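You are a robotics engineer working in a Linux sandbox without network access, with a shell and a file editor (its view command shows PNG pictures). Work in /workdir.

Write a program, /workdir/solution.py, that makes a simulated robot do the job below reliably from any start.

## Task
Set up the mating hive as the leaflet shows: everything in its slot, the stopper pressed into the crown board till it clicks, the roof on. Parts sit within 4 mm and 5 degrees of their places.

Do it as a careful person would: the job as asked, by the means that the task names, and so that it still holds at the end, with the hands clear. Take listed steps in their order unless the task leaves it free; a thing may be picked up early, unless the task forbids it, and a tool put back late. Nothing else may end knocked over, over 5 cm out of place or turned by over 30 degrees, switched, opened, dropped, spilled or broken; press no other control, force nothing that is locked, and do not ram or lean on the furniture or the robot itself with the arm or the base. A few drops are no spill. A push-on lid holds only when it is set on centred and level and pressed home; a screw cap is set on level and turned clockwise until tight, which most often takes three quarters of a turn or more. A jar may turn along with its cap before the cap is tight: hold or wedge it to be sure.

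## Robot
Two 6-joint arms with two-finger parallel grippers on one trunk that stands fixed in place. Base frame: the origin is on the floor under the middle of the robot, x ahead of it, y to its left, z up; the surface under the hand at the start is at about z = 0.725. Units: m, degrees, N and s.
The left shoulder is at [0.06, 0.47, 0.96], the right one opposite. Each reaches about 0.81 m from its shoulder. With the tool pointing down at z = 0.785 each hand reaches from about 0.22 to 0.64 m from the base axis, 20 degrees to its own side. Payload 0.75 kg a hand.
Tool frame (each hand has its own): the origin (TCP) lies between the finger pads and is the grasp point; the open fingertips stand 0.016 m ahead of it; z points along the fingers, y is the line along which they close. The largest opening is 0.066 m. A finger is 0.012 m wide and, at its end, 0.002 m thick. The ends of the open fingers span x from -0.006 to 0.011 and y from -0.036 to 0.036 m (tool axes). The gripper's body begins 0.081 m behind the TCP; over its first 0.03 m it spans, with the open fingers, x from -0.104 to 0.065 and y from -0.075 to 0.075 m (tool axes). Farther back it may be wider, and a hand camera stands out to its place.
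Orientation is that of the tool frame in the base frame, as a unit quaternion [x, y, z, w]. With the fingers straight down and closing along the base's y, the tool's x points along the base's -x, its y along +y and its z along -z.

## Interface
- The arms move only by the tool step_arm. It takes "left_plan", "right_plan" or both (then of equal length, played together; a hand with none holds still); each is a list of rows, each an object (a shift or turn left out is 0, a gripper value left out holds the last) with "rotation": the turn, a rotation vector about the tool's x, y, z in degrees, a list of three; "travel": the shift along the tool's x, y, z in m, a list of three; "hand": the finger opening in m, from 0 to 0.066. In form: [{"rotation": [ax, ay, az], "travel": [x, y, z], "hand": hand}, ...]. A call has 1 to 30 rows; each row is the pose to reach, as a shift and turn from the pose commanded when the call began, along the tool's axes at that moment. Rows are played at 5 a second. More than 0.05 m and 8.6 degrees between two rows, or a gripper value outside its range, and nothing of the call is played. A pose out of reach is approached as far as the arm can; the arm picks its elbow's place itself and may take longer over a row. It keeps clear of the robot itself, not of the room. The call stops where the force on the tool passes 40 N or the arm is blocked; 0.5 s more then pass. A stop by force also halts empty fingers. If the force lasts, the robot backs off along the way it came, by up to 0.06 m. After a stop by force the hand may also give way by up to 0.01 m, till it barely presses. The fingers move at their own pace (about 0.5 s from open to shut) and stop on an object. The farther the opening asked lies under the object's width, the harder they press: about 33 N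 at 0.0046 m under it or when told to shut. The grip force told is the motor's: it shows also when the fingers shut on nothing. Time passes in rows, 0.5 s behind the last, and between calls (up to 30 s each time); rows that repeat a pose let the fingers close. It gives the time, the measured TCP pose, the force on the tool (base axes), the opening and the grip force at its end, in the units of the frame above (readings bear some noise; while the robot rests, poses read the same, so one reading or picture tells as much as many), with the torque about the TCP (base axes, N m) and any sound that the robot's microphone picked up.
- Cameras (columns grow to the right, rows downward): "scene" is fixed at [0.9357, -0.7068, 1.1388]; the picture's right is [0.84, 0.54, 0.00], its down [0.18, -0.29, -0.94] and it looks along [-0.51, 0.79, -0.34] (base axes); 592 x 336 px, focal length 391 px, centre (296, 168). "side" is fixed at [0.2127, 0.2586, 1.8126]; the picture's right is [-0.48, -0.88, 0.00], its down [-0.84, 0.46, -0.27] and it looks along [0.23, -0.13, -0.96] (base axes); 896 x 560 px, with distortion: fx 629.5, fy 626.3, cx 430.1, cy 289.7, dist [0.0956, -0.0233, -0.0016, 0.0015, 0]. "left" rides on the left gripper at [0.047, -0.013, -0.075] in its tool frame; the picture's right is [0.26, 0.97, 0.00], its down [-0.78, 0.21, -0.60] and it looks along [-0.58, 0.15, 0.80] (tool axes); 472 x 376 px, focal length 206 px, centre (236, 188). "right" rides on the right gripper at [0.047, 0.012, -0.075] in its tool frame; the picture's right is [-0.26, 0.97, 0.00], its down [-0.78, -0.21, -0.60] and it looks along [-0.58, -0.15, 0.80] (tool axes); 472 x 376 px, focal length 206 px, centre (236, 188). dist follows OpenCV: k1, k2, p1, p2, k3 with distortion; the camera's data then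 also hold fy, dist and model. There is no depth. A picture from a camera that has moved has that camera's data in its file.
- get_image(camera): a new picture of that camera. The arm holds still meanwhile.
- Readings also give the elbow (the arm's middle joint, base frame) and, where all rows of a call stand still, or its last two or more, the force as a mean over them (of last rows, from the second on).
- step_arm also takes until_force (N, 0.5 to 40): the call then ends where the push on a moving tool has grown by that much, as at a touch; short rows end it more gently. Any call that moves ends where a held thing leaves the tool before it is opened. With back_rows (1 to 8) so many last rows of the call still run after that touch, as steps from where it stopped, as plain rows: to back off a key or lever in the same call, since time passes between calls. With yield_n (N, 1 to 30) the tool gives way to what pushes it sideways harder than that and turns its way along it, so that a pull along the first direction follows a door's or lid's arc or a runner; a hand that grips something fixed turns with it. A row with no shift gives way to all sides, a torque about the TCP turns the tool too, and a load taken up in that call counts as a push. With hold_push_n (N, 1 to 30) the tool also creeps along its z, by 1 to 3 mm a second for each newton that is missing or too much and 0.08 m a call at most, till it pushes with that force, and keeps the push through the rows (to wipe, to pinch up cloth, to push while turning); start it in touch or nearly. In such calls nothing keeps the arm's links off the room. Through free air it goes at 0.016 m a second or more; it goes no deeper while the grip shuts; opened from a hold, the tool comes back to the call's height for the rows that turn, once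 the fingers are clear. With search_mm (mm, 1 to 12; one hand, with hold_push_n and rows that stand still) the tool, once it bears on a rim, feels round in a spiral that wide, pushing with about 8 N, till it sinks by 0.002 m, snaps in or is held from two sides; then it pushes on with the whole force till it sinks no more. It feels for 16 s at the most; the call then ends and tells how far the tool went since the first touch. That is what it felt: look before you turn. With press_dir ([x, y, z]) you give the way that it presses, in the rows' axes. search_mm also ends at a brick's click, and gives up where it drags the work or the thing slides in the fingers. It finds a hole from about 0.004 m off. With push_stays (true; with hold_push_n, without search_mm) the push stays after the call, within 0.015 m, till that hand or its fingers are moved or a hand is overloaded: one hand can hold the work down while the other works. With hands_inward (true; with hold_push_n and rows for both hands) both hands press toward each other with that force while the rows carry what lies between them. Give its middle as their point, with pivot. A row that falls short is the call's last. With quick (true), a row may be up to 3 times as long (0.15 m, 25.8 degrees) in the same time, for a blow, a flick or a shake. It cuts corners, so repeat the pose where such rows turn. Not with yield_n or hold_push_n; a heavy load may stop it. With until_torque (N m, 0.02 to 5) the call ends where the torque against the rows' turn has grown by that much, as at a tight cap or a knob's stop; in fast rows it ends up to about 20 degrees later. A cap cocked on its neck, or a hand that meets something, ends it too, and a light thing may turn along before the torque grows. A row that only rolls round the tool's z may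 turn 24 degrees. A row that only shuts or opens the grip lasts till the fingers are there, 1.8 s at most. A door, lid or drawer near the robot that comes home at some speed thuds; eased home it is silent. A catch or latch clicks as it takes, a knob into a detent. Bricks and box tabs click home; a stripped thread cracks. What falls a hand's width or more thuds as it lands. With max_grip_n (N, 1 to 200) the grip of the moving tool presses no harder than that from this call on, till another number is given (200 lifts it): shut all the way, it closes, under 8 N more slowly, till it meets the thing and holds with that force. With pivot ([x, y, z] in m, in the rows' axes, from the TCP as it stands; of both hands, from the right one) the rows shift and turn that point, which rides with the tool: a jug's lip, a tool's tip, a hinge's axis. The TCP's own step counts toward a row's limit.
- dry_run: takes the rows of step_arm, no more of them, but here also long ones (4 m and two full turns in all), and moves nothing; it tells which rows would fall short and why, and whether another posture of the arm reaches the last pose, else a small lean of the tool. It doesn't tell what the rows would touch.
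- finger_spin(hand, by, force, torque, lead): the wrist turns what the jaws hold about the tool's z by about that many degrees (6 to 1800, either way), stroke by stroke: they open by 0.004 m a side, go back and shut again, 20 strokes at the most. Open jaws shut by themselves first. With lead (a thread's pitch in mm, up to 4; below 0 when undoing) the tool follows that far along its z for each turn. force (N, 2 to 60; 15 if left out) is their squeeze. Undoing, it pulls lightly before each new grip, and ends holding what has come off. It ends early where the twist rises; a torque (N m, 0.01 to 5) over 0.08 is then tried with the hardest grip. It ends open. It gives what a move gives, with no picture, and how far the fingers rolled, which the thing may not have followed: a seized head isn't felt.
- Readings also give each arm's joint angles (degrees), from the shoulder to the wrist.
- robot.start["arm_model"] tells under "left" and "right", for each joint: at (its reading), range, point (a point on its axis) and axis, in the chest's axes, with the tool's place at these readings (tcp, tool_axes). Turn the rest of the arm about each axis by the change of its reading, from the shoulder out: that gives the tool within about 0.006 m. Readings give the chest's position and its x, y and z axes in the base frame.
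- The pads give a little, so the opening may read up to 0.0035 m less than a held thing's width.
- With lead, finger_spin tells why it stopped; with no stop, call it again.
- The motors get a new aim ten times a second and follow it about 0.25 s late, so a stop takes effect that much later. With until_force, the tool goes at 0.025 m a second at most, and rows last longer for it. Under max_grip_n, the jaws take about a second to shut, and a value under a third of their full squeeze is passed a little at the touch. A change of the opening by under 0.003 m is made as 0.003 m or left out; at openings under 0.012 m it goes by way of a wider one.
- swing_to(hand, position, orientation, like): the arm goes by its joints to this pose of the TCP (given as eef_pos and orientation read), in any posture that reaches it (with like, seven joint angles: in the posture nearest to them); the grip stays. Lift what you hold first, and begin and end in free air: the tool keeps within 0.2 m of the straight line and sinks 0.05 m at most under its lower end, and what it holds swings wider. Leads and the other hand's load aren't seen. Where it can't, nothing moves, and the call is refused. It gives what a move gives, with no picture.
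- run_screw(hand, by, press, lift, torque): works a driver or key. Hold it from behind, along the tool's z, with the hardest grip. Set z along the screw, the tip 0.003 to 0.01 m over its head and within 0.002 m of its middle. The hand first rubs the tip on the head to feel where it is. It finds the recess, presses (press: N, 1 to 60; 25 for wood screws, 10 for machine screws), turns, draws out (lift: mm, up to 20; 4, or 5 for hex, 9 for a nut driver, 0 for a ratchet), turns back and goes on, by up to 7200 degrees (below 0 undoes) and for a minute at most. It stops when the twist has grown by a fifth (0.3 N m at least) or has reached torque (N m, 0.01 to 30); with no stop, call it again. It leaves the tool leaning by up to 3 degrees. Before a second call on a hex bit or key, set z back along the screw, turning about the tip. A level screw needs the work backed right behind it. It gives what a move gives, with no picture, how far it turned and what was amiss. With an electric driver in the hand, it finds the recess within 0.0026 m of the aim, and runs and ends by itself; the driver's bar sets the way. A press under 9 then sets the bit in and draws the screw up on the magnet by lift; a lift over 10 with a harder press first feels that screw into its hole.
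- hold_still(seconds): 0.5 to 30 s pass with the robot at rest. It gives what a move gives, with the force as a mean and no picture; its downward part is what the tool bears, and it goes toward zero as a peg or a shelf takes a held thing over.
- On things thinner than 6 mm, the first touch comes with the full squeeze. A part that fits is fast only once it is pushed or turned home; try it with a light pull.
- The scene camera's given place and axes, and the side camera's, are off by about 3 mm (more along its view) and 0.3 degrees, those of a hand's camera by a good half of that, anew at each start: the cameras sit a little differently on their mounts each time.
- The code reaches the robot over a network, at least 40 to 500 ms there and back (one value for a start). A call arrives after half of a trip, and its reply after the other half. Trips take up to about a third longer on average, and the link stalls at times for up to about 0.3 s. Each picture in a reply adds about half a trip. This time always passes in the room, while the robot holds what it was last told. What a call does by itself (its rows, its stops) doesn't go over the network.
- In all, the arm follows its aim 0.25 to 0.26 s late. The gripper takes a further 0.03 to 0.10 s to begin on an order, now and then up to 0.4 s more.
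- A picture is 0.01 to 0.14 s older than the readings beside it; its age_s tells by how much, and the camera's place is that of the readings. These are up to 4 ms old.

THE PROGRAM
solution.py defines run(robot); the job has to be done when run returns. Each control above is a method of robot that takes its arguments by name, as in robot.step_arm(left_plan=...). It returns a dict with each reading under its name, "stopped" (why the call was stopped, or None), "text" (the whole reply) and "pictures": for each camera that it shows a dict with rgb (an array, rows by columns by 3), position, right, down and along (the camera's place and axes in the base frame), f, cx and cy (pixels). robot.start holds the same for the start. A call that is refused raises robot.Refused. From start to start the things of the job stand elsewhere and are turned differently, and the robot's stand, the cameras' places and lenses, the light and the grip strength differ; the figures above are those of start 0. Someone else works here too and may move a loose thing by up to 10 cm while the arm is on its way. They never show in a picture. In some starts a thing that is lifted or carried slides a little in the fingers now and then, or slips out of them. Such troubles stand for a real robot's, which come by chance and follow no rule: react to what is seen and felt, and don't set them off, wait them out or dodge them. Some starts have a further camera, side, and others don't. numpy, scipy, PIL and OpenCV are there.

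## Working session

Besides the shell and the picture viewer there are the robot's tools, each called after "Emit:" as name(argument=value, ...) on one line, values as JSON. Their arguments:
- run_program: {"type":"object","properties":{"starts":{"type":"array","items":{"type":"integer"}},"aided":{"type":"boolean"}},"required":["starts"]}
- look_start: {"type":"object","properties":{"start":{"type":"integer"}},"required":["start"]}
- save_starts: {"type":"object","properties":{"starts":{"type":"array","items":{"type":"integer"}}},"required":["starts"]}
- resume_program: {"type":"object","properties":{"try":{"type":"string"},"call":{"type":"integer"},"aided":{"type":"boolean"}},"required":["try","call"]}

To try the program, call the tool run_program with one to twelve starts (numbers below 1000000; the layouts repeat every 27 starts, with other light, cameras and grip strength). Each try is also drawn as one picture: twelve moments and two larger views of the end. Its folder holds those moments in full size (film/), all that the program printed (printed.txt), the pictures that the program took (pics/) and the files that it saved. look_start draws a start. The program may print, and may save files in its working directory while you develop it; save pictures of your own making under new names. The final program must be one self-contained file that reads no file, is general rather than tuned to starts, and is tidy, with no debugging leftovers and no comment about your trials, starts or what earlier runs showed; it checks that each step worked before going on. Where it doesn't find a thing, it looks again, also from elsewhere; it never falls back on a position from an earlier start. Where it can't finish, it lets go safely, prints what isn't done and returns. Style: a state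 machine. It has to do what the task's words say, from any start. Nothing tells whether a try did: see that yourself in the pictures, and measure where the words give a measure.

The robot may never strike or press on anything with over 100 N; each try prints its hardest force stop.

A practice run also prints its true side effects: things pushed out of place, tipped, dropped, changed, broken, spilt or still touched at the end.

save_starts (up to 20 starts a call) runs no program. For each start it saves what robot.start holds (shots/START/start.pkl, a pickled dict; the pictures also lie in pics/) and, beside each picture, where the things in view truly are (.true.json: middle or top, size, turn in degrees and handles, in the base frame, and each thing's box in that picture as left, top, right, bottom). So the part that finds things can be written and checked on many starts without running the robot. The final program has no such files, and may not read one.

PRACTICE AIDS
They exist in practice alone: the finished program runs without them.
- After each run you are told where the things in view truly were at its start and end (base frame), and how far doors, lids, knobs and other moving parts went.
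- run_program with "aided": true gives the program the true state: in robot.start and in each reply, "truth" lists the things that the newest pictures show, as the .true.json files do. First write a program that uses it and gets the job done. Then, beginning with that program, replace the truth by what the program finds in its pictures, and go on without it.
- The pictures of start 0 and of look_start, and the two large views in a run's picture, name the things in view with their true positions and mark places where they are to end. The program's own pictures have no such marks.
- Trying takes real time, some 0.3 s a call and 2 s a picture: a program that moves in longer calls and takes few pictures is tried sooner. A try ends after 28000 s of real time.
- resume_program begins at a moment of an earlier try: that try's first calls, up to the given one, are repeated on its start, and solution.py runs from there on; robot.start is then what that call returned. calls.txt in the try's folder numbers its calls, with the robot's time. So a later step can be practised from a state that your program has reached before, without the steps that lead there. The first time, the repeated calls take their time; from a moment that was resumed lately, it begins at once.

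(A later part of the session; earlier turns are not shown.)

```bash
cd /workdir/dev; cat src/h_job.py
```

```text
# ------------------------------------------------------------------ the job

# Tool poses for looking the table over with the left hand: x, y, z, turn and tilt.
SURVEY = [(0.44, 0.2, 1.06, -20, 0), (0.32, 0.17, 1.06, -65, 0), (0.29, 0.27, 1.07, 15, 0),
          (0.36, 0.42, 1.06, -80, 0), (0.54, 0.42, 1.05, -100, 12)]
SECOND_SURVEY = [(0.36, 0.08, 1.0, -120, 0), (0.58, 0.2, 1.04, -45, -15), (0.5, 0.48, 1.0, 20, 0), (0.3, 0.5, 1.0, 60, 0)]
PATIENCE = 50


class Job:
    """The state machine. Each state is a method that returns the next state."""

    def __init__(self, robot):
        self.robot, self.belief, self.rng = robot, Belief(), np.random.default_rng(0)
        self.arms = [Arm(side, robot, self.belief, self.call) for side in ("left", "right")]
        self.hive, self.parts = make_hive(), make_parts()
        self.slide, excluder, feeder, *frames, self.crown, self.stopper, self.roof = self.parts
        self.rack = Thing("frame holder", RACK, HALF_TURN)
        for part, x in zip((*frames, excluder), (*RACK_SLOTS, RACK_END_SLOT)):
            part.parent, part.T = self.rack, shift(x, 0, 12)
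        self.large = [self.hive, self.roof, Thing("leaflet", LEAFLET, rests=(rx(-28),)), self.rack, self.crown, feeder]
        self.small = [Thing("slide holder", HOLDER, (EYE, rz(90))), self.slide, self.stopper]
        self.things = [*self.large, *self.small, excluder, *frames]
        for thing in self.things:
            self.belief.reset(thing, thing.doubt())
        self.planner = Planner(self.arms, self.hive, self.things, self.rng)
        self.part = self.arm = self.plan = self.drag = self.passing = self.goal = self.eyes = self.fit = None
        self.stations, self.clicked = 0, False

    def run(self):
        state, steps = self.survey, Counter()
        while state:
            steps[self.part] += 1
            patient = steps[self.part] < PATIENCE
            try:
                state = state() if patient else self.finish()
            except (Trouble, self.robot.Refused) as trouble:
                print("Trouble:", trouble)
                state = self.recover if patient else None

    def call(self, name, **arguments):
        reply = getattr(self.robot, name)(**arguments)
        if name != "get_image":
            for arm in self.arms:
                arm.sense(reply)
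            if self.part is self.stopper and any(sound in reply["text"] for sound in ("snap", "click")):
                self.clicked = True
        return reply

    # -------------------------------------------------------------- seeing

    def known(self):
        return [t for t in self.things if t.known]

    def family(self, thing):
        return [t for t in self.things if t.rides_on(thing)]

    def forget(self, things):
        for thing in things:
            for member in self.family(thing):
                member.known = False

    def photo(self, arm):
        return arm.picture(self.planner.other(arm))

    def match(self, pictures, things):
        """Refines the belief by the pictures. Returns those things that don't show where they should."""
        before, results = self.belief.save(), []
        for size, penalty in ((0, 0), (3, 2.5)):
            for thing in things:
                self.belief.loosen(thing, thing.doubt(size))
            for arm in self.arms:
                self.belief.loosen(arm, np.eye(6) * math.radians(0.1 * size))
            fit = Fit(self.belief, pictures, things, self.known(), tries=2)
            results.append((fit.merit - penalty, fit, self.belief.save()))
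            self.belief.restore(before)
        _, self.fit, after = max(results, key=lambda result: result[0])
        lost = [t for t in things if self.fit.due[t] > 12 and self.fit.share[t] < t.least_share()]
        rest = [t for t in things if t not in lost]
        if not lost:
            self.belief.restore(after)
            self.fit.keep()
            return []
        lost = [t for t in lost if self.fit.due[t] > 60 or any(p.shows(p.project(t.centre()), 15) for p in pictures)]
        return lost + (self.match(pictures, rest) if rest else [])

    def observe(self, arms, things):
        """Looks at the things with the arms' cameras; they have to be about where they are thought to be."""
        lost = self.match([self.photo(arm) for arm in arms], things)
        self.forget(lost)
        if lost:
            raise Trouble("not where it was: " + ", ".join(t.name for t in lost))

    def glance(self, arm):
        """Takes a picture, and checks by it whatever stands on the table."""
        picture, things = self.photo(arm), [t for t in self.known() if t.parent in (None, self.rack)]
        if things:
            self.forget(self.match([picture], things))
        return picture

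    def spot(self, thing, pictures):
        """Searches the pictures for a thing, together with what rides on it."""
        family = self.family(thing)
        others = [t for t in self.known() if t not in family]
        hull = outermost(np.vstack([apply(inv(thing.world) @ t.world, t.shape.hull) for t in family]))
        hunt = Hunt(pictures, hull, set().union(*(t.shape.materials for t in family)), others, self.rng)
        guesses = hunt.best(thing.rests) + (hunt.best(thing.rests, True, 2) if thing.tumbles else [])
        if thing.seen:
            guesses += [thing.world] + (hunt.fallen(thing.world) if thing.tumbles else [])
        if len(pictures) == 1:
            guesses = [T for T in guesses if np.linalg.norm((T - pictures[0].camera.world)[:2, 3]) < 0.33]
        before, results = self.belief.save(), []
        for guess, T in product(guesses, thing.turns):
            thing.parent, thing.T = None, guess @ T
            self.belief.reset(thing, thing.doubt(6 if len(pictures) == 1 else 4))
            views = sorted(pictures, key=lambda p: -p.shows(p.project(apply(thing.T, hull))).mean()
                           / np.linalg.norm(p.camera.world[:3, 3] - thing.centre()))[:3]
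            fit = Fit(self.belief, views, family, others + family, tries=1, reach=12)
            due = sum(fit.due.values())
            least_due, least_share = (60, 0.5) if len(pictures) == 1 else (25, 0.33)
            share, fill = sum(fit.share[t] * fit.due[t] for t in family) / (due + 1), hunt.fill(thing.T)
            self.note(thing, pictures, fit, due, share, fill)
            if due > least_due and share > least_share and fill > (0.7 if len(pictures) == 1 else 0.55):
                results.append((fit.merit, fit, self.belief.save()))
            self.belief.restore(before)
        if results:
            _, self.fit, after = max(results, key=lambda result: result[0])
            self.belief.restore(after)
            self.fit.keep()
            for member in family:
                member.known = member.seen = True
                if member.parent is self.rack and self.fit.due[member] > 60 and self.fit.share[member] < SEEN:
                    member.parent, member.T, member.known = None, member.world, False
        elif guesses and len(pictures) > 1 and not thing.known:
            likeliest = guesses[hunt.score(np.array(guesses)).argmax()]
            if hunt.fill(likeliest) > 0.45:
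                thing.parent, thing.T, thing.seen = None, likeliest, True
        return bool(results)

    def note(self, *a):
        pass

    def look_round(self, views):
        """Looks from each view with each empty hand, and finds what is not known yet."""
        pictures = []
        for arm in self.arms:
            if arm.load:
                continue
            arm.open()
            for x, y, z, turned, tilt in views:
                if self.go(arm, pose((x, y * arm.mirror, z)) @ rz(turned * arm.mirror) @ ry(tilt) @ DOWN, must=False):
                    pictures.append(self.glance(arm))
                    for thing in self.large:
                        if not thing.known:
                            self.spot(thing, pictures[-1:])
            self.park(arm)
        for thing in self.things:
            if is_sought(thing) or thing is self.hive and not self.stations:
                self.spot(thing, pictures)

    def look_for(self, thing):
        """Looks from several sides at the place where a thing was last."""
        focus, pictures = np.r_[thing.centre()[:2], TABLE + 0.04], []
        for _ in range(4):
            arm, tool = self.planner.fresh_view(focus, pictures)
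            if arm is None:
                return
            arm.open()
            self.make_way(arm, [tool])
            if self.go(arm, tool, must=False):
                pictures.append(self.glance(arm))
                for lost in self.things if len(pictures) > 1 else ():
                    if is_sought(lost) and lost.seen and self.is_near(lost, thing):
                        self.spot(lost, pictures)
                if thing.known:
                    return

    def look_closer(self):
        for thing in self.things:
            if is_sought(thing) and thing.seen:
                self.look_for(thing)

    # -------------------------------------------------------------- moving

    def go(self, arm, T, must=True):
        """Takes the tool to a pose through free air."""
        other, goal = self.planner.other(arm), joints_for(arm.shoulder, T)
        chain = self.planner.route(arm, goal) if leeway(arm.shoulder, T) > -2 else None
        if chain is None and leeway(arm.shoulder, T) > -2 and np.abs(other.q - other.home).max() > 8 and not other.load:
            self.park(other)
            chain = self.planner.route(arm, goal)
        if chain is None and must:
            raise Trouble(f"no free way for the {arm.name} arm")
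        if chain is not None:
            arm.travel(chain)
        return chain is not None

    def slip_to(self, arm, T):
        """Takes the tool to a nearby pose along a straight line, if that is free."""
        poses = arm.T @ step_poses(np.linspace(0, 1, 10)[:, None] * step_between(arm.T, T))
        gaps = arm.hand().gaps(poses, self.planner.room(arm) + self.planner.other(arm).boxes(), 0.008)
        free = arm.miss(T) < 0.12 and angle_between(arm.T, T) < 20 and gaps.min() >= max(gaps[-1] - MM, 2 * MM)
        if free:
            arm.glide(T, pace=0.016)
        return free

    def park(self, arm):
        chain = self.planner.route(arm, arm.home) if np.abs(arm.q - arm.home).max() > 8 else None
        if chain:
            arm.travel(chain)

    def make_way(self, arm, tools):
        """Parks the other arm if it stands near any of the poses that this tool will take."""
        other = self.planner.other(arm)
        busy = [arm.boxes(q) for q in joints_for(arm.shoulder, np.array(tools))]
        if other.boxes().gaps(EYE, sum(busy[1:], busy[0]), 0.07)[0] < 0.06:
            self.park(other)

    def rise(self, arm):
        """Lifts the tool straight up till it is well clear of everything."""
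        poses = np.array([shift(z=h) @ arm.T for h in range(0, 150, 10)])
        poses = poses[np.cumprod(leeway(arm.shoulder, poses) > min(2, leeway(arm.shoulder, arm.T) - 1)) > 0]
        gaps = arm.hand().gaps(poses, self.planner.room(arm), 0.033)
        k = (gaps == 0.033).argmax() if gaps.max() == 0.033 else (gaps + np.arange(len(gaps)) * 0.002).argmax()
        if k > 2:
            arm.glide(poses[2], pace=0.006)
        if k:
            arm.glide(poses[k])

    def lower(self, arm, T, points, within=1.2 * MM):
        """Moves the tool to a pose by short steps. False if something holds it up."""
        start, step = arm.T, step_between(arm.T, T)
        count = int(np.linalg.norm(step[:3]) / 0.022) + 1
        for k in range(count):
            goal, bias = start @ step_pose(step * (k + 1) / count), arm.bias.copy()
            for _ in range(3):
                arm.glide(goal, pace=0.008)
                short = (arm.T - goal)[:3, 3] @ unit((start - T)[:3, 3])
                if arm.miss(goal, points) < (within if k == count - 1 else max(within, 2 * MM)) and short < 2 * MM:
                    break
            if short > 2.4 * MM:
                arm.bias = bias
                return False
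        return True

    # -------------------------------------------------------------- taking and letting go

    def close_in(self, arm, thing, grip):
        """Brings the fingers, by sight, to their place at a thing."""
        def tool(back=0):
            return thing.world @ grip.T @ shift(z=-back)

        giver = thing.parent if isinstance(thing.parent, Arm) else None
        eyes, near = [arm, giver] if giver else [arm], [t for t in (thing, thing.parent) if t in self.things]
        if not giver:
            self.make_way(arm, [tool(), tool(120), shift(z=RISE) @ tool()])
        arm.open()
        for back in (120, 85):
            if gripper(WIDE).gaps(tool(back), self.planner.room(), 0.03)[0] > 0.02 and self.go(arm, tool(back), must=False):
                self.observe(eyes, near if giver else [t for t in self.known() if t in near or self.is_near(t, thing)])
                break
        arm.grip(grip.opening)
        if not self.slip_to(arm, tool(BACK_OFF)) and not self.go(arm, tool(BACK_OFF), must=False):
            self.go(arm, tool(2 * BACK_OFF))
        for _ in range(3):
            self.observe(eyes, near)
            off = arm.miss(tool(BACK_OFF))
            arm.settle(tool(BACK_OFF), 1.5 * MM)
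            if off < 4 * MM:
                break
        if not self.lower(arm, tool(), FINGERTIPS):
            arm.glide(tool(BACK_OFF))
            raise Trouble(f"the fingers met something on their way to the {thing.name}")

    def take(self, arm, thing, grip):
        """Grips a thing; the other hand lets it go if it held it."""
        giver = thing.parent if isinstance(thing.parent, Arm) else None
        self.close_in(arm, thing, grip)
        arm.grip(0)
        if not max(0.3 * grip.width, grip.width - 0.012) < arm.width < grip.width + 0.006:
            arm.grip(grip.opening)
            arm.glide(arm.T @ shift(z=-BACK_OFF))
            raise Trouble(f"the {thing.name} is not between the fingers")
        if giver:
            giver.load = None
            giver.grip(WIDE)
            giver.glide(giver.T @ shift(z=-2 * BACK_OFF))
        thing.parent, thing.T, thing.tumbles = arm, inv(grip.T), thing is not self.hive
        arm.hold(thing, grip)
        self.belief.reset(thing, thing.at_pads(spread(1.5, 0.4, 1.5, 0.8, 2.5, 0.6) if grip.final else spread(2, 1, 2, 5, 5, 5)))

    @staticmethod
    def is_near(one, two):
        return np.linalg.norm(one.centre() - two.centre()) < 0.22

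    def let_go(self, arm, parent):
        """Opens a little, backs out and rises. The thing then rides on the parent, or on the table."""
        thing = arm.load
        arm.mass = 0
        arm.glide(arm.T, learn=0)
        thing.parent, thing.T = parent, inv(parent.world if parent else EYE) @ thing.world
        if parent is None:
            thing.T = laid_down(thing)
        arm.load = None
        arm.grip(min(arm.width + (RELEASE if parent else 3 * RELEASE), WIDE))
        self.belief.reset(thing, thing.doubt(1.5))
        arm.glide(arm.T @ shift(z=-BACK_OFF), pace=0.008)
        self.rise(arm)

    def put_down(self, arm):
        """Stands the held part on a free spot of the table."""
        spot = self.planner.aside(arm, arm.load, arm.width)
        if spot is None:
            raise Trouble(f"no place to lay the {arm.load.name}")
        tool = spot @ inv(arm.load.T)
        self.go(arm, shift(z=40) @ tool)
        arm.settle(shift(z=8) @ tool, 2 * MM)
        arm.glide(shift(z=-2) @ tool, pace=0.004, learn=0)
        self.let_go(arm, None)

    # -------------------------------------------------------------- the states

    def survey(self):
        for views in (SURVEY, SECOND_SURVEY):
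            if not all(t.known for t in (self.things if self.planner.ground is None else (self.hive, *self.parts))):
                vague = [] if self.slide.known else [self.slide]
                self.look_round(views)
                self.forget(vague)
                self.look_closer()
        missing = [t.name for t in (self.hive, *self.parts) if not t.known]
        if missing:
            raise Trouble("not found: " + ", ".join(missing))
        self.planner.searching = False
        if self.planner.ground is None:
            self.planner.ground = np.vstack([apply(t.world, t.shape.hull)[:, :2] for t in self.known()])
        return self.choose

    def choose(self):
        """Plans for the next part, and has the hive moved first where that helps."""
        left = [p for p in self.parts if not p.placed]
        if not left:
            return self.finish
        self.part = left[0]
        self.plan = self.planner.plan(self.part)
        if not self.stations or self.plan.cost > 11 and self.stations < 8:
            self.stations += 1
            self.drag = self.planner.station(left)
            if self.drag:
                return self.station
        if isinstance(self.part.parent, Arm):
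            return self.decide
        if np.isinf(self.plan.cost):
            self.forget([self.part])
            raise Trouble(f"no way to take the {self.part.name}")
        return self.push if self.plan.push else self.pick

    def station(self):
        """Slides the hive by a wall to where the arms reach its slots."""
        (_, arm, grip, way), hive = self.drag, self.hive
        print("Sliding the hive within reach")
        self.make_way(arm, way[::4] @ grip.T)
        self.take(arm, hive, grip)
        for stretch in np.array_split(way, math.ceil(len(way) / 12)):
            arm.follow(joints_for(arm.shoulder, stretch @ grip.T))
            self.belief.loosen(hive, hive.doubt(2))
            self.observe([arm], [hive])
        self.let_go(arm, None)
        self.inspect(arm, [hive])
        return self.choose

    def inspect(self, arm, things):
        """Looks at things from a good viewpoint."""
        arm.open()
        view = self.planner.viewpoint(arm, [(t.shape, t.world) for t in things], things[0].centre(),
                                      self.planner.room() + self.planner.other(arm).boxes())
        if view is not None:
            self.go(arm, view, must=False)
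        self.observe([arm], things)

    def push(self):
        """Pushes the part along the table with the shut fingers; then it has to be found again."""
        arm, part, push = self.plan.arm, self.part, self.plan.push
        print("Pushing the", part.name, "to where it is easier to take")
        self.planner.shunned.update([push.heading, part])
        self.close_in(arm, part, Grip(inv(part.world) @ push.ready, 0, 0, 0, False))
        first, last = (T @ inv(push.ready) @ arm.T for T in (push.first, push.last))
        part.T, part.known, part.tumbles = last @ inv(first) @ part.T, False, True
        for T in (first, last):
            arm.glide(T, pace=0.005, learn=0, push=push.weight)
        arm.glide(shift(z=15) @ arm.T @ shift(z=-BACK_OFF), learn=0)
        return self.recover

    def pick(self):
        print("Taking the", self.part.name)
        self.planner.shunned[self.plan.arm, id(self.plan.grip)] += 0.5
        self.take(self.plan.arm, self.part, self.plan.grip)
        self.rise(self.plan.arm)
        return self.decide

    def decide(self):
        """Chooses, by how the part lies in the fingers, between seating it, passing it on and laying it down."""
        part = self.part
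        arm = self.arm = part.parent
        self.belief.loosen(part, part.doubt())
        self.observe([arm], [part])
        self.goal = self.planner.goal_for(arm, part, arm.width)
        if self.goal is not None:
            return self.seat
        place = self.planner.place_costs(part, self.hive.world[None], self.planner.room(part, self.hive))[0].min(1)
        held = Grip(inv(part.T), arm.width, min(arm.width + 0.012, WIDE), 0, False)
        self.passing = self.planner.handover(arm, part, held, place[self.arms.index(self.planner.other(arm))])
        if np.isfinite(self.passing[0]):
            return self.hand_over
        if not part.stands:
            raise Trouble(f"the place of the {part.name} is out of reach")
        return self.set_aside

    def hand_over(self):
        print("Passing it to the other hand")
        giver, (_, grip, meeting) = self.arm, self.passing
        self.make_way(giver, [meeting @ inv(self.part.T)])
        self.go(giver, meeting @ inv(self.part.T))
        self.take(self.planner.other(giver), self.part, grip)
        return self.decide

    def set_aside(self):
        print("Laying it where it is easier to take")
        self.put_down(self.arm)
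        self.inspect(self.arm, [self.part])
        return self.choose

    def watch(self, tools):
        """Sets the free hand where its camera sees the part go in. Returns the arms that look."""
        arm, part, other = self.arm, self.part, self.planner.other(self.arm)
        room = self.planner.room(part)
        for T in tools:
            room += arm.boxes(joints_for(arm.shoulder, T))
        gate = self.hive.world @ part.stops[1] @ self.goal
        room += part.shape.solid.moved(gate) + part.shape.solid.moved(self.hive.world @ part.stops[0] @ self.goal)
        view = self.planner.viewpoint(other, [(part.shape, gate), (HIVE, self.hive.world)], apply(gate, part.shape.middle), room)
        other.open()
        if view is not None and (other.miss(view) < MM or self.go(other, view, must=False)):
            return [arm, other]
        self.park(other)
        return [arm]

    def site(self, part):
        """The hive's pose, shifted for the stopper by as much as the crown board is off its middle."""
        return self.hive.world @ pose(self.crown.T[:3, 3] * (1, 1, 0) * (part is self.stopper))

    def seat(self):
        """Lines the part up by sight at each stop, and lowers it to its goal."""
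        arm, part, hive = self.arm, self.part, self.hive
        points = apply(part.T, part.shape.hull)

        def tool(stop):
            return self.site(part) @ stop @ self.goal @ inv(part.T)

        self.eyes = self.watch([tool(stop) for stop in (part.stops[0], part.stops[1], EYE)])
        self.go(arm, tool(part.stops[0]))
        k, hitches, looks = 0, 0, 0
        while True:
            self.belief.loosen(part, part.doubt(0.3))
            self.belief.loosen(hive, hive.doubt(0.2))
            self.observe(self.eyes, [part, hive] + [self.crown] * (part is self.stopper))
            at, goal = inv(self.site(part)) @ part.world, part.stops[k] @ self.goal
            looks += 1
            if k > 1 and part.off(at, goal)[:, 2].max() > (4 if part is self.roof else 2.4) * MM:
                hitches += 1
                if hitches > 5:
                    raise Trouble(f"the {part.name} does not go in")
                k, looks = k - 1, 0
                arm.glide(tool(part.stops[k]), learn=0)
                arm.settle(tool(part.stops[k]), 0.7 * MM, points)
                continue
            if k == len(part.stops) - 1:
                return self.leave
            off = np.abs(apply(at, part.shape.hull) - apply(goal, part.shape.hull))[:, :2].max()
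            arm.settle(tool(part.stops[k]), (2.5 if k == 0 else 0.8) * MM, points)
            if off < (6 if k == 0 else 1.8) * MM or looks > 3:
                k, looks = k + 1, 0
                self.lower(arm, tool(part.stops[k]), points)

    def leave(self):
        """Lets the part go and sees that it stays in its place."""
        arm, part = self.arm, self.part
        self.let_go(arm, self.hive)
        arm.open()
        self.observe(self.eyes, [part, self.hive] + [self.crown] * (part is self.stopper))
        off = part.off(inv(self.site(part)) @ part.world, part.stops[-1] @ self.goal)
        if np.linalg.norm(off.mean(0)[:2]) > 4 * MM or off[:, 2].max() > 4.5 * MM:
            raise Trouble(f"the {part.name} is not in its place")
        if part is self.stopper:
            return self.press
        part.placed = True
        if part is not self.crown:
            part.T = self.goal
        return self.choose

    def press(self):
        """Pushes on the stopper with the shut fingers, harder and harder, till it clicks."""
        arm = self.arm
        home = pose(apply(self.site(self.stopper) @ self.goal, Z * STOPPER.high[2]), arm.T[:3, :3]) @ inv(TIP)
        arm.grip(0)
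        arm.settle(shift(z=12) @ home, 1.5 * MM)
        arm.glide(shift(z=4) @ home, pace=0.004, learn=0)
        for push in (8, 14, 20, 25, 30):
            if not self.clicked:
                arm.bear_down(home, push)
        arm.bear_down(home, 0)
        arm.glide(shift(z=BACK_OFF) @ home, learn=0)
        if not self.clicked:
            raise Trouble("the stopper did not click")
        self.stopper.placed, self.stopper.T = True, self.goal
        return self.choose

    def recover(self):
        """Gets the hands clear and finds again what is not where it was."""
        for arm in self.arms:
            if arm.has_lost_load():
                thing, arm.load, arm.mass = arm.load, None, 0
                thing.parent, thing.T, thing.known = None, thing.world, False
            elif arm.load and not arm.load.known:
                self.belief.loosen(arm.load, arm.load.doubt(4))
                for member in self.family(arm.load):
                    member.known = True
        if self.hive.parent:
            self.let_go(self.hive.parent, None)
        for arm in self.arms:
            self.rise(arm)
        self.planner.searching = not all(t.known for t in self.things if t.seen)
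        self.look_closer()
        return self.survey

    def finish(self):
        """Tells what is left, lays down what is held and gets the hands clear."""
        left = [part.name for part in self.parts if not part.placed]
        print("Not done: " + ", ".join(left) if left else "The hive is set up")
        for arm in self.arms:
            if arm.load is self.hive:
                self.let_go(arm, None)
            elif arm.load:
                self.put_down(arm)
            self.rise(arm)
            self.park(arm)


def is_sought(thing):
    """Whether a thing has to be searched for by itself, and not with what it rides on."""
    return not thing.known and (thing.parent is None or isinstance(thing.parent, Thing) and thing.parent.known)


def run(robot):
    Job(robot).run()
```

```bash
cd /workdir/dev; cat src/g_plan.py
```

```text
# ------------------------------------------------------------------ planning

Plan = namedtuple("Plan", "cost arm grip push", defaults=(None, None))
Push = namedtuple("Push", "heading weight ready first last")
RISE = 100
ANYTHING = Boxes.of([(0, 1000, -700, 700, 700, 870)])
FAR_SIDE = Boxes.of([(800, 1000, -1000, 1000, 700, 1050)])


def strain(arm, poses, limit=4):
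    """A cost for coming near the arm's limits at any of the poses along the third axis from the end."""
    least = leeway(arm.shoulder, poses).min(-1)
    return np.where(least < limit, np.inf, (np.maximum(20 - least, 0) / 10) ** 2)


def squeeze(gaps):
    """A cost for narrow gaps."""
    return np.where(gaps < 0.8 * MM, np.inf, (np.maximum(0.007 - gaps, 0) / 0.004) ** 2)


def between(a, b, degrees=4.0):
    """Joint angles from just after a to b."""
    n = int(np.abs(b - a).max() / degrees) + 1
    return a + (b - a) * np.linspace(0, 1, n + 1)[1:, None]


def sliding(A, B):
    """Poses on the table from just after A to B."""
    angle, way = step_between(A, B)[5], (B - A)[:3, 3]
    n = int(max(abs(angle) / 0.05, np.linalg.norm(way) / 0.008)) + 1
    shares = np.arange(1, n + 1)[:, None] / n
    return list(step_poses(np.c_[A[:3, 3] + shares * way, (math.atan2(A[1, 0], A[0, 0]) + shares * angle) * Z]))


class Planner:
    def __init__(self, arms, hive, things, rng):
        self.arms, self.hive, self.things, self.rng = arms, hive, things, rng
        self.searching, self.shunned, self.ground = True, Counter(), None

    def other(self, arm):
        return self.arms[arm is self.arms[0]]

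    def room(self, *without, table=True):
        """The boxes of the furniture and of all known things but those that ride on the given ones."""
        room = TRUNK + FAR_SIDE + TABLE_TOP if table else TRUNK + FAR_SIDE
        if self.searching:
            room += ANYTHING
        for thing in self.things:
            if thing.known and not any(thing.rides_on(w) for w in without):
                room += thing.boxes()
        return room

    def route(self, arm, goal):
        """Joint angles that lead to the goal clear of everything, or None."""
        room, hand = self.room(arm) + self.other(arm).boxes(), arm.hand()

        def measure(path):
            frames = links(arm.shoulder, path)
            return np.minimum(hand.gaps(frames[:, 6], room), FOREARM_BOX.gaps(frames[:, 2], room)), frames[:, 6]

        end_gaps, ends = measure(np.array([arm.q, goal]))
        if end_gaps[1] < 0.002:
            return None

        def free(a, b):
            gaps, poses = measure(between(a, b, 1.5))
            away = np.linalg.norm(poses[:, None, :3, 3] - ends[:, :3, 3], axis=2)
            return np.all(gaps >= np.minimum((end_gaps - 0.003 + 8 * margin * away).min(1), margin))

        vias = np.array([pose(unit((arm.shoulder - T[:3, 3]) * (1, 1, 0)) * inward + Z * up) @ T
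                         for T in ends for up in (0.05, 0.11, 0.18) for inward in (0, 0.07)])
        nodes = np.vstack([arm.q, goal, arm.home, joints_for(arm.shoulder, vias)[leeway(arm.shoulder, vias) > 0]])
        for margin in (0.03, 0.03, 0.02, 0.012):
            chain = shortest_chain(nodes, free)
            if chain:
                return [nodes[k] for k in chain]
            more = nodes[self.rng.integers(len(nodes), size=60)] + self.rng.normal(size=(60, 6)) * (15, 12, 15, 20, 15, 30)
            more = np.clip(more, JOINT_LOW, JOINT_HIGH)
            nodes = np.vstack([nodes, more[measure(more)[0] > 0.035][:15]])
        return None

    def lookouts(self, arm, focus, room, distances, tilts, more=()):
        """Tool poses in free air from which the camera looks at a point."""
        ways = np.array([rz(a) @ ry(tilt) @ DOWN for a in range(0, 360, 15) for tilt in tilts])
        offsets = np.array([shift(z=-d) @ rz(roll) @ rx(-20) for d in distances for roll in range(0, 360, 45)])
        tools = (pose(focus) @ ways[:, None] @ offsets @ inv(arm.camera.T)).reshape(-1, 4, 4)
        tools = np.array([*more, *self.rng.permutation(tools[leeway(arm.shoulder, tools) > 8])[:500]]).reshape(-1, 4, 4)
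        forearms = links(arm.shoulder, joints_for(arm.shoulder, tools))[:, 2]
        return tools[np.minimum(gripper(WIDE).gaps(tools, room), FOREARM_BOX.gaps(forearms, room)) > 0.035][:200]

    def fresh_view(self, focus, pictures):
        """An empty hand and its pose for looking at a point from near, and from elsewhere than in the pictures."""
        options = []
        for arm in (arm for arm in self.arms if not arm.load):
            room = self.room() + self.other(arm).boxes() if self.other(arm).load else self.room()
            for tool in self.lookouts(arm, focus, room, (250, 300, 360, 440), (10, 20, 30, 40)):
                eye = (tool @ arm.camera.T)[:3, 3]
                apart = min([0.16] + [np.linalg.norm(eye - p.camera.world[:3, 3]) for p in pictures])
                hidden = room.hide(eye[None], focus + CORNERS[1::2] * (0.04, 0.04, 0.01)).mean()
                effort = np.abs(joints_for(arm.shoulder, tool) - arm.q).max() / 4000
                options.append((np.linalg.norm(eye - focus) / 2 - apart + hidden / 4 + effort, arm, tool))
        return min(options, key=lambda option: option[0])[1:] if options else (None, None)

    def viewpoint(self, arm, targets, focus, room):
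        """The tool pose from which the camera best measures the targets, given as (shape, pose)."""
        tools = self.lookouts(arm, focus, room, (160, 210, 270, 350), (12, 27, 42, 57), [arm.T])
        if not len(tools):
            return None
        q = joints_for(arm.shoulder, tools)
        cost = 0.15 * (np.abs(q - arm.q).max(1) > 1) + 0.002 * np.abs(q - arm.q).max(1)
        for shape, T in targets:
            near = np.argsort(np.linalg.norm(apply(T, shape.points) - focus, axis=1) * self.rng.uniform(0.3, 1, len(shape.points)))
            some = self.rng.permutation(near[:max(70, len(near) // 2)])[:70]
            points, along = apply(T, shape.points[some]), shape.ways[some] @ T[:3, :3].T
            cost += [self.vagueness(arm, tool, points, along, focus, room) for tool in tools]
        return tools[np.argmin(cost)]

    @staticmethod
    def vagueness(arm, tool, points, along, focus, room):
        """The logarithm of the error left after seeing these edge points from a tool pose."""
        camera = tool @ arm.camera.T
        local, eye = apply(inv(camera), points), camera[:3, 3]
        seen = (np.abs(local[:, :2]) < local[:, 2:] * (1.05, 0.82)).all(1)
        seen &= ~room.hide(eye[None], points) & ~OPEN_FINGERS.hide(arm.camera.T[None, :3, 3], apply(inv(tool), points))
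        ray = points[seen] - eye
        normal = np.cross(unit(ray), along[seen]) / np.linalg.norm(ray, axis=1, keepdims=True)
        J = np.c_[normal, np.cross(points[seen] - focus, normal) / 0.06]
        return 0.5 * math.log(np.trace(np.linalg.inv(J.T @ J + 0.5 * np.eye(6))))

    def pick_costs(self, thing, grips, rise=RISE):
        """For each arm and grip, the cost of taking the thing from where it is."""
        if isinstance(thing.parent, Arm):
            return np.where([[arm.load is thing and g is arm.load_grip for g in grips] for arm in self.arms], 0, np.inf)
        poses = thing.world @ np.array([g.T for g in grips])
        way = np.stack([poses, poses @ shift(z=-BACK_OFF), shift(z=rise) @ poses], 1)
        cost = np.array([strain(arm, way) for arm in self.arms]) + [g.cost for g in grips]
        cost += [[self.shunned[arm, id(g)] for g in grips] for arm in self.arms]
        within = np.flatnonzero(np.isfinite(cost).any(0))
        room = sum((t.boxes() for t in self.things if t.parent is thing), self.room(thing))
        if len(within):
            cost[:, within] += squeeze(grip_gaps([grips[k] for k in within], thing.world, room))
        return cost

    def place_costs(self, part, hives, room=None):
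        """For each hive pose, arm, goal and grip, the cost of seating the part."""
        final = np.flatnonzero([g.final for g in part.grips])
        grips = [part.grips[k] for k in final]
        poses = np.array(part.goals)[:, None] @ np.array([g.T for g in grips])
        way = hives[:, None, None, None] @ np.stack([poses, poses @ shift(z=-BACK_OFF), part.stops[0] @ poses], 2)
        room = HIVE.solid if room is None else HIVE.solid + room.moved(inv(hives[0]))
        cost = np.array([squeeze(grip_gaps(grips, goal, room, True) + 0.002) for goal in part.goals])
        out = np.full((len(hives), 2, len(part.goals), len(part.grips)), np.inf, np.float32)
        out[..., final] = np.stack([strain(arm, way) + cost for arm in self.arms], 1)
        return out

    def plan(self, part):
        """The cheapest way to get a part seated: directly, by the other hand, after laying it down anew, or after a push."""
        pick = self.pick_costs(part, part.grips)
        place = self.place_costs(part, self.hive.world[None], self.room(part, self.hive))[0].min(1)
        cost = np.minimum(pick + place, pick + ASIDE_COST + place.min() if part.stands else np.inf)
        for k in np.argsort(pick + [4 * g.final for g in part.grips], axis=None)[:16]:
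            a, g = np.unravel_index(k, pick.shape)
            if pick[a, g] + HANDOVER_COST + place[1 - a].min() < cost.min():
                passing = self.handover(self.arms[a], part, part.grips[g], place[1 - a])
                cost[a, g] = min(cost[a, g], pick[a, g] + HANDOVER_COST + passing[0])
        a, g = np.unravel_index(cost.argmin(), cost.shape)
        plans = [Plan(cost[a, g], self.arms[a], part.grips[g])]
        if is_pushable(part) and cost[a, g] > PUSH_COST + place.min():
            pushing = self.push(part)
            plans.append(pushing._replace(cost=PUSH_COST + pushing.cost + place.min() + self.shunned[part]))
        return min(plans, key=lambda plan: plan.cost)

    def push(self, part):
        """The best push of a light part with the fingertips to where it lies free and near."""
        room, around, others = self.room(), self.room(part), self.room(part, table=False)
        centre, hand, best = part.centre(), gripper(0), Plan(np.inf, None)
        for heading, length in product(range(0, 360, 15), (0.03, 0.06)):
            way = rz(heading)[:3, 0]
            shifts = np.array([pose(way * d) for d in np.linspace(0, length, 4)])
            gaps = part.shape.solid.gaps(shifts @ part.T, others, 0.05)
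            if gaps[1:].min() < min(gaps[0], 0.012) or not self.on_table(part.shape, shifts[-1:] @ part.T, 0.02)[0]:
                continue
            far = min(np.linalg.norm((centre + length * way - arm.shoulder)[:2]) for arm in self.arms)
            cost = 20 * max(far - 0.55, 0) + 60 * (0.05 - gaps[-1]) + self.shunned[heading]
            for (tip, lead, weight, extra), arm in product(touches(part, way), self.arms):
                tools = pose(tip) @ LEANS[:, None]
                poses = np.concatenate([pose(lead) @ tools @ shift(z=-BACK_OFF), pose(lead) @ tools, shifts @ tools], 1)
                costs = cost + extra + strain(arm, poses) / 2 + 1 + LEANS[:, 2, 2]
                k = np.argsort(costs)[:min(60, (costs < best.cost).sum())]
                if len(k):
                    ahead, behind = hand.gaps(poses[k, :2], room, 0.008), hand.gaps(poses[k, 2:], around, 0.008)
                    clear = np.hstack([ahead.reshape(len(k), -1), behind.reshape(len(k), -1)]).min(1)
                    costs = costs[k] + squeeze(clear + 0.002 * (clear > 0.002))
                    if costs.min() < best.cost:
                        best = Plan(costs.min(), arm, push=Push(heading, weight, *poses[k[costs.argmin()], (1, 2, -1)]))
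        return best

    def handover(self, giver, part, held, place):
        """The cost, the other hand's grip and the part's pose for passing a held part on."""
        cost = place + [g.cost for g in part.grips]
        for g in np.argsort(cost)[:min(40, np.isfinite(cost).sum())]:
            if both_fit(held, part.grips[g]):
                meeting = self.meeting(giver, held.T, part.grips[g].T)
                if meeting is not None:
                    return cost[g], part.grips[g], meeting
        return np.inf, None, None

    def goal_for(self, arm, part, width):
        """The goal at which the arm can seat the part as it holds it now, or None."""
        grip, room = Grip(inv(part.T), width, WIDE, 0, True), self.room(part, self.hive).moved(inv(self.hive.world)) + HIVE.solid
        tools = np.array(part.goals) @ grip.T
        way = self.hive.world @ np.stack([tools, tools @ shift(z=-BACK_OFF), part.stops[0] @ tools], 1)
        cost = strain(arm, way, -1) + [squeeze(grip_gaps([grip], goal, room, True)[0] + 0.005) for goal in part.goals]
        return part.goals[cost.argmin()] if np.isfinite(cost.min()) else None

    def aside(self, arm, part, width):
        """A free spot to lay the held part on, from which it is cheap to take it again, or None."""
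        held, room, rest = part.T, self.room(part), part.rests[0] if part.stands else EYE
        rest = pose(-Z * apply(rest, part.shape.hull)[:, 2].min()) @ rest
        spots = step_poses(self.rng.uniform((0.3, -0.52, TABLE, 0, 0, -math.pi), (0.58, 0.52, TABLE, 0, 0, math.pi), (2500, 6))) @ rest
        spots = spots[self.on_table(part.shape, spots, 0.01)]
        tools = spots @ inv(held)
        cost = strain(arm, np.stack([tools, tools @ shift(z=-BACK_OFF), shift(z=60) @ tools], 1))
        spots, tools, cost = (x[np.isfinite(cost)] for x in (spots, tools, cost))
        cost += squeeze(gripper(min(width + 2 * RELEASE, WIDE)).gaps(tools, room, 0.008) + 0.002)
        gaps = part.shape.solid.gaps(spots, self.room(part, table=False), 0.09)
        cost += np.where(gaps < 0.02, np.inf, (0.09 - gaps) * 30)
        options = []
        for k in np.argsort(cost)[:min(60, np.isfinite(cost).sum()):4]:
            part.parent, part.T = None, spots[k]
            options.append((cost[k] + self.plan(part).cost, k))
        part.parent, part.T = arm, held
        return spots[min(options)[1]] if options else None

    def meeting(self, giver, held, taken):
        """A pose of a part in the air at which both arms reach their grips on it, or None."""
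        taker, room = self.other(giver), self.room(giver)
        poses = step_poses(np.c_[np.random.default_rng(0).uniform((0.3, -0.06, 0.93), (0.46, 0.06, 1.08), (3000, 3)), np.zeros((3000, 3))])
        poses[:, :3, :3] = Rotation.random(3000, random_state=0).as_matrix()
        back = np.array([EYE, shift(z=-2 * BACK_OFF)])
        least = np.minimum(leeway(giver.shoulder, poses[:, None] @ held @ back), leeway(taker.shoulder, poses[:, None] @ taken @ back)).min(1)
        for k in np.argsort(-least)[:min(20, (least > 10).sum())]:
            one, two = (arm.boxes(joints_for(arm.shoulder, poses[k] @ T)) for arm, T in ((giver, held), (taker, taken)))
            elbows = Boxes(one.poses[-2:], one.halves[-2:]), Boxes(two.poses[-2:], two.halves[-2:])
            if min(one.gaps(EYE, room + elbows[1]), two.gaps(EYE, room + elbows[0])) > 0.035:
                return poses[k]
        return None

    def on_table(self, shape, poses, overhang):
        """Whether the shape, at each pose, keeps to the part of the table that the things were found on."""
        corners = apply(poses, shape.hull)[..., :2]
        return np.all((corners > self.ground.min(0) - overhang) & (corners < self.ground.max(0) + overhang), (1, 2))

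    def drag(self, goal, vias):
        """The cheapest way to slide the hive to a pose: cost, arm, grip and the hive's poses."""
        hive, room = self.hive, self.room(self.hive)
        start, poses, others = hive.world, np.array([g.T for g in hive.grips]), self.room(self.hive, table=False)
        ends = self.pick_costs(hive, hive.grips, 0) + squeeze(grip_gaps(hive.grips, goal, room))
        ends += [strain(arm, goal @ poses[:, None] @ shift(z=-2 * BACK_OFF)[None]) + (np.inf if arm.load else 0) for arm in self.arms]
        options = []
        for via in (start, *vias) if np.isfinite(ends.min()) else ():
            way = np.array([*sliding(start, via), *sliding(via, goal)])
            if len(options) < 12 and is_free(way, others):
                cost = ends + [strain(arm, way @ poses[:, None]) for arm in self.arms] + len(way) / 25
                options += [(cost[a, g], a, g, way) for a, g in zip(*np.nonzero(np.isfinite(cost)))]
        for cost, a, g, way in sorted(options, key=lambda option: option[0]):
            arm, grip = self.arms[a], hive.grips[g]
            steady = np.abs(np.diff(joints_for(arm.shoulder, way @ grip.T), axis=0)).max() < 45
            if steady and gripper(grip.width).gaps(way @ grip.T, room).min() > 0.008:
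                return cost, arm, grip, way
        return np.inf, None, None, None

    def effort(self, parts, bound=np.inf):
        """The cost of seating the parts in turn, with the hive where it is thought to be."""
        total = 0
        for part in parts:
            total += min(self.plan(part).cost, 5 * HOPELESS if part is parts[0] else HOPELESS)
            part.known = False
            if total > bound:
                break
        for part in parts:
            part.known = True
        return total

    def station(self, parts):
        """A better place for the hive to take the parts, as drag gives it, or None."""
        hive, start, room = self.hive, self.hive.T, self.room(self.hive, table=False)
        least, choice = self.effort(parts) - MOVING_COST, None
        spots = step_poses(self.rng.uniform((0.28, -0.25, TABLE, 0, 0, -math.pi), (0.55, 0.25, TABLE, 0, 0, math.pi), (12000, 6)))
        spots = spots[self.on_table(HIVE, spots, 0.03)]
        spots = spots[HIVE_BLOCK.gaps(spots, room, 0.02) > 0.014][:900]
        vias = [T for T in sorted(spots, key=lambda T: len(sliding(start, T)))[:200:4] if is_free(sliding(start, T), room)]
        guess = np.linalg.norm(spots[:, :3, 3] - start[:3, 3], axis=1) * 4
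        hive.known = False
        for part in parts:
            cap = 5 * HOPELESS if part is parts[0] else HOPELESS
            if part.shape is not STOPPER:
                guess += np.minimum(self.rough_costs(part, spots, part is parts[0]), cap)
            part.known = False
        for thing in (hive, *parts):
            thing.known = True
        tried = []
        for k in np.argsort(guess):
            if guess[k] > least or len(tried) >= (14 if least < 5 * HOPELESS else 40):
                break
            if any(np.abs(apply(spots[k], HIVE.hull) - apply(T, HIVE.hull)).max() < 0.025 for T in tried):
                continue
            drag = self.drag(spots[k], vias)
            if drag[0] < least:
                tried.append(spots[k])
                hive.T = spots[k]
                cost = drag[0] + self.effort(parts, least - drag[0])
                hive.T = start
                if cost < least:
                    least, choice = cost, drag
        return choice

    def rough_costs(self, part, spots, thorough):
        """A quick guess at the cost of a part for each of many poses of the hive."""
        pick = self.pick_costs(part, part.grips)
        final = np.flatnonzero([g.final for g in part.grips])
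        place = self.place_costs(part, spots).min(2)
        taken = np.tile(pick.min(1), (len(spots), 1))
        for a, costs in enumerate(pick if thorough else ()):
            taken[:, a] = np.inf
            for g in np.argsort(costs)[:40:4]:
                hand = gripper(part.grips[g].opening).moved(part.world @ part.grips[g].T)
                taken[:, a] = np.minimum(taken[:, a], costs[g] + squeeze(HIVE_BLOCK.gaps(spots, hand, 0.01)))
        direct = (pick[:, final] + place[:, :, final]).min((1, 2))
        passed = (taken + place.min(2)[:, ::-1]).min(1) + HANDOVER_COST
        detour = taken.min(1) + ASIDE_COST if part.stands else np.inf
        cost, _, _, push = self.push(part) if thorough and is_pushable(part) and pick.min() > 2 else Plan(np.inf, None)
        if push:
            swept = part.boxes().moved(push.last @ inv(push.first))
            for T in (push.ready @ shift(z=-BACK_OFF), push.ready, push.last):
                swept += gripper(0).moved(T)
            detour = np.minimum(detour, PUSH_COST + cost + squeeze(HIVE_BLOCK.gaps(spots, swept, 0.01)))
        return np.min([direct, passed, detour + place.min((1, 2))], 0)


HANDOVER_COST, PUSH_COST, ASIDE_COST, MOVING_COST, HOPELESS = 6, 13, 14, 3, 14
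LEANS = np.array([rz(a) @ ry(tilt) @ DOWN @ rz(roll) @ inv(TIP) for tilt in (0, 15, 30, 40, 46, 51)
                  for a in range(0, 360, 15 if tilt else 360) for roll in range(0, 360, 30)])
LEANS = LEANS[gripper(0).gaps(pose(Z * (TABLE + 0.006)) @ LEANS, TABLE_TOP) > 0.002]
HIVE_BLOCK = Boxes.of([(-119, 119, -66, 66, 0, 118), (PORCH - 36, PORCH + 36, -88, -66, 0, 44)])
OPEN_FINGERS = Boxes(gripper(WIDE).poses[:-len(PALM.poses)], gripper(WIDE).halves[:-len(PALM.poses)])


def is_free(way, room):
    """Whether the hive keeps clear along a way, or at least comes no nearer to things than it is."""
    gaps = HIVE_BLOCK.gaps(np.array(way), room, 0.01)
    return gaps.min() > min(0.008, max(gaps[0] - 0.001, 0.002))


def is_pushable(part):
    """Whether a part lies low on the table, so that a push won't tip it over."""
    return part.parent is None and apply(part.T, part.shape.hull)[:, 2].max() < TABLE + 0.065 and part.mass < 0.05


def touches(part, way):
    """Where the fingertips can move a part a given way, from behind or by bearing on its top:
    the point, the shift from there to where they come down, the force to bear with and a cost."""
    hull, centre = apply(part.T, part.shape.hull), part.centre()
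    rear = centre - way * ((centre - hull) @ way).max()
    for height in (0.006, 0.016):
        if hull[:, 2].max() > TABLE + height - 0.003:
            yield np.r_[rear[:2], TABLE + height], -0.014 * way, 0, 100 * (height - 0.006)
    depth, _, normal = cast([part], centre + Z / 10, -Z[None])
    if normal[0] @ unit(Z - 0.5 * way) > 0.82 and depth[0] < 1 and np.abs(laid_down(part) - part.T).max() < 0.12:
        yield centre + Z * (0.1 - depth[0]), 0.009 * Z, 5, 1.5


def laid_down(thing):
    """The nearest pose in which a thing rests on the table."""
    rest = max(thing.rests, key=lambda R: R[2, :3] @ thing.world[2, :3])
    flat = thing.world[:3, :3] @ rest[:3, :3].T
    T = rz(math.degrees(math.atan2(flat[1, 0] - flat[0, 1], flat[0, 0] + flat[1, 1]))) @ rest
    T[:3, 3] = thing.centre() - apply(T, thing.shape.middle)
    T[2, 3] += TABLE - apply(T, thing.shape.hull)[:, 2].min()
    return T


def both_fit(one, two):
    """Whether one hand can come into its grip, and the other leave its own, without their touching."""
    return all(grip_gaps([a], EYE, gripper(b.width).moved(b.T))[0] > 0.002 for a, b in ((one, two), (two, one)))


def shortest_chain(nodes, free):
    """The shortest way from the first node to the second along free edges, which are tried lazily."""
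    length = np.linalg.norm((nodes[:, None] - nodes) * (1, 1, 1, 0.4, 0.5, 0.2), axis=2) + 5
    tried = set()
    while True:
        cost, before = dijkstra(length, indices=0, return_predecessors=True)
        if np.isinf(cost[1]):
            return None
        chain = [1]
        while chain[0]:
            chain.insert(0, before[chain[0]])
        for a, b in zip(chain, chain[1:]):
            if (a, b) not in tried and not free(nodes[a], nodes[b]):
                length[a, b] = length[b, a] = np.inf
                break
            tried.add((a, b))
        else:
            return chain
```

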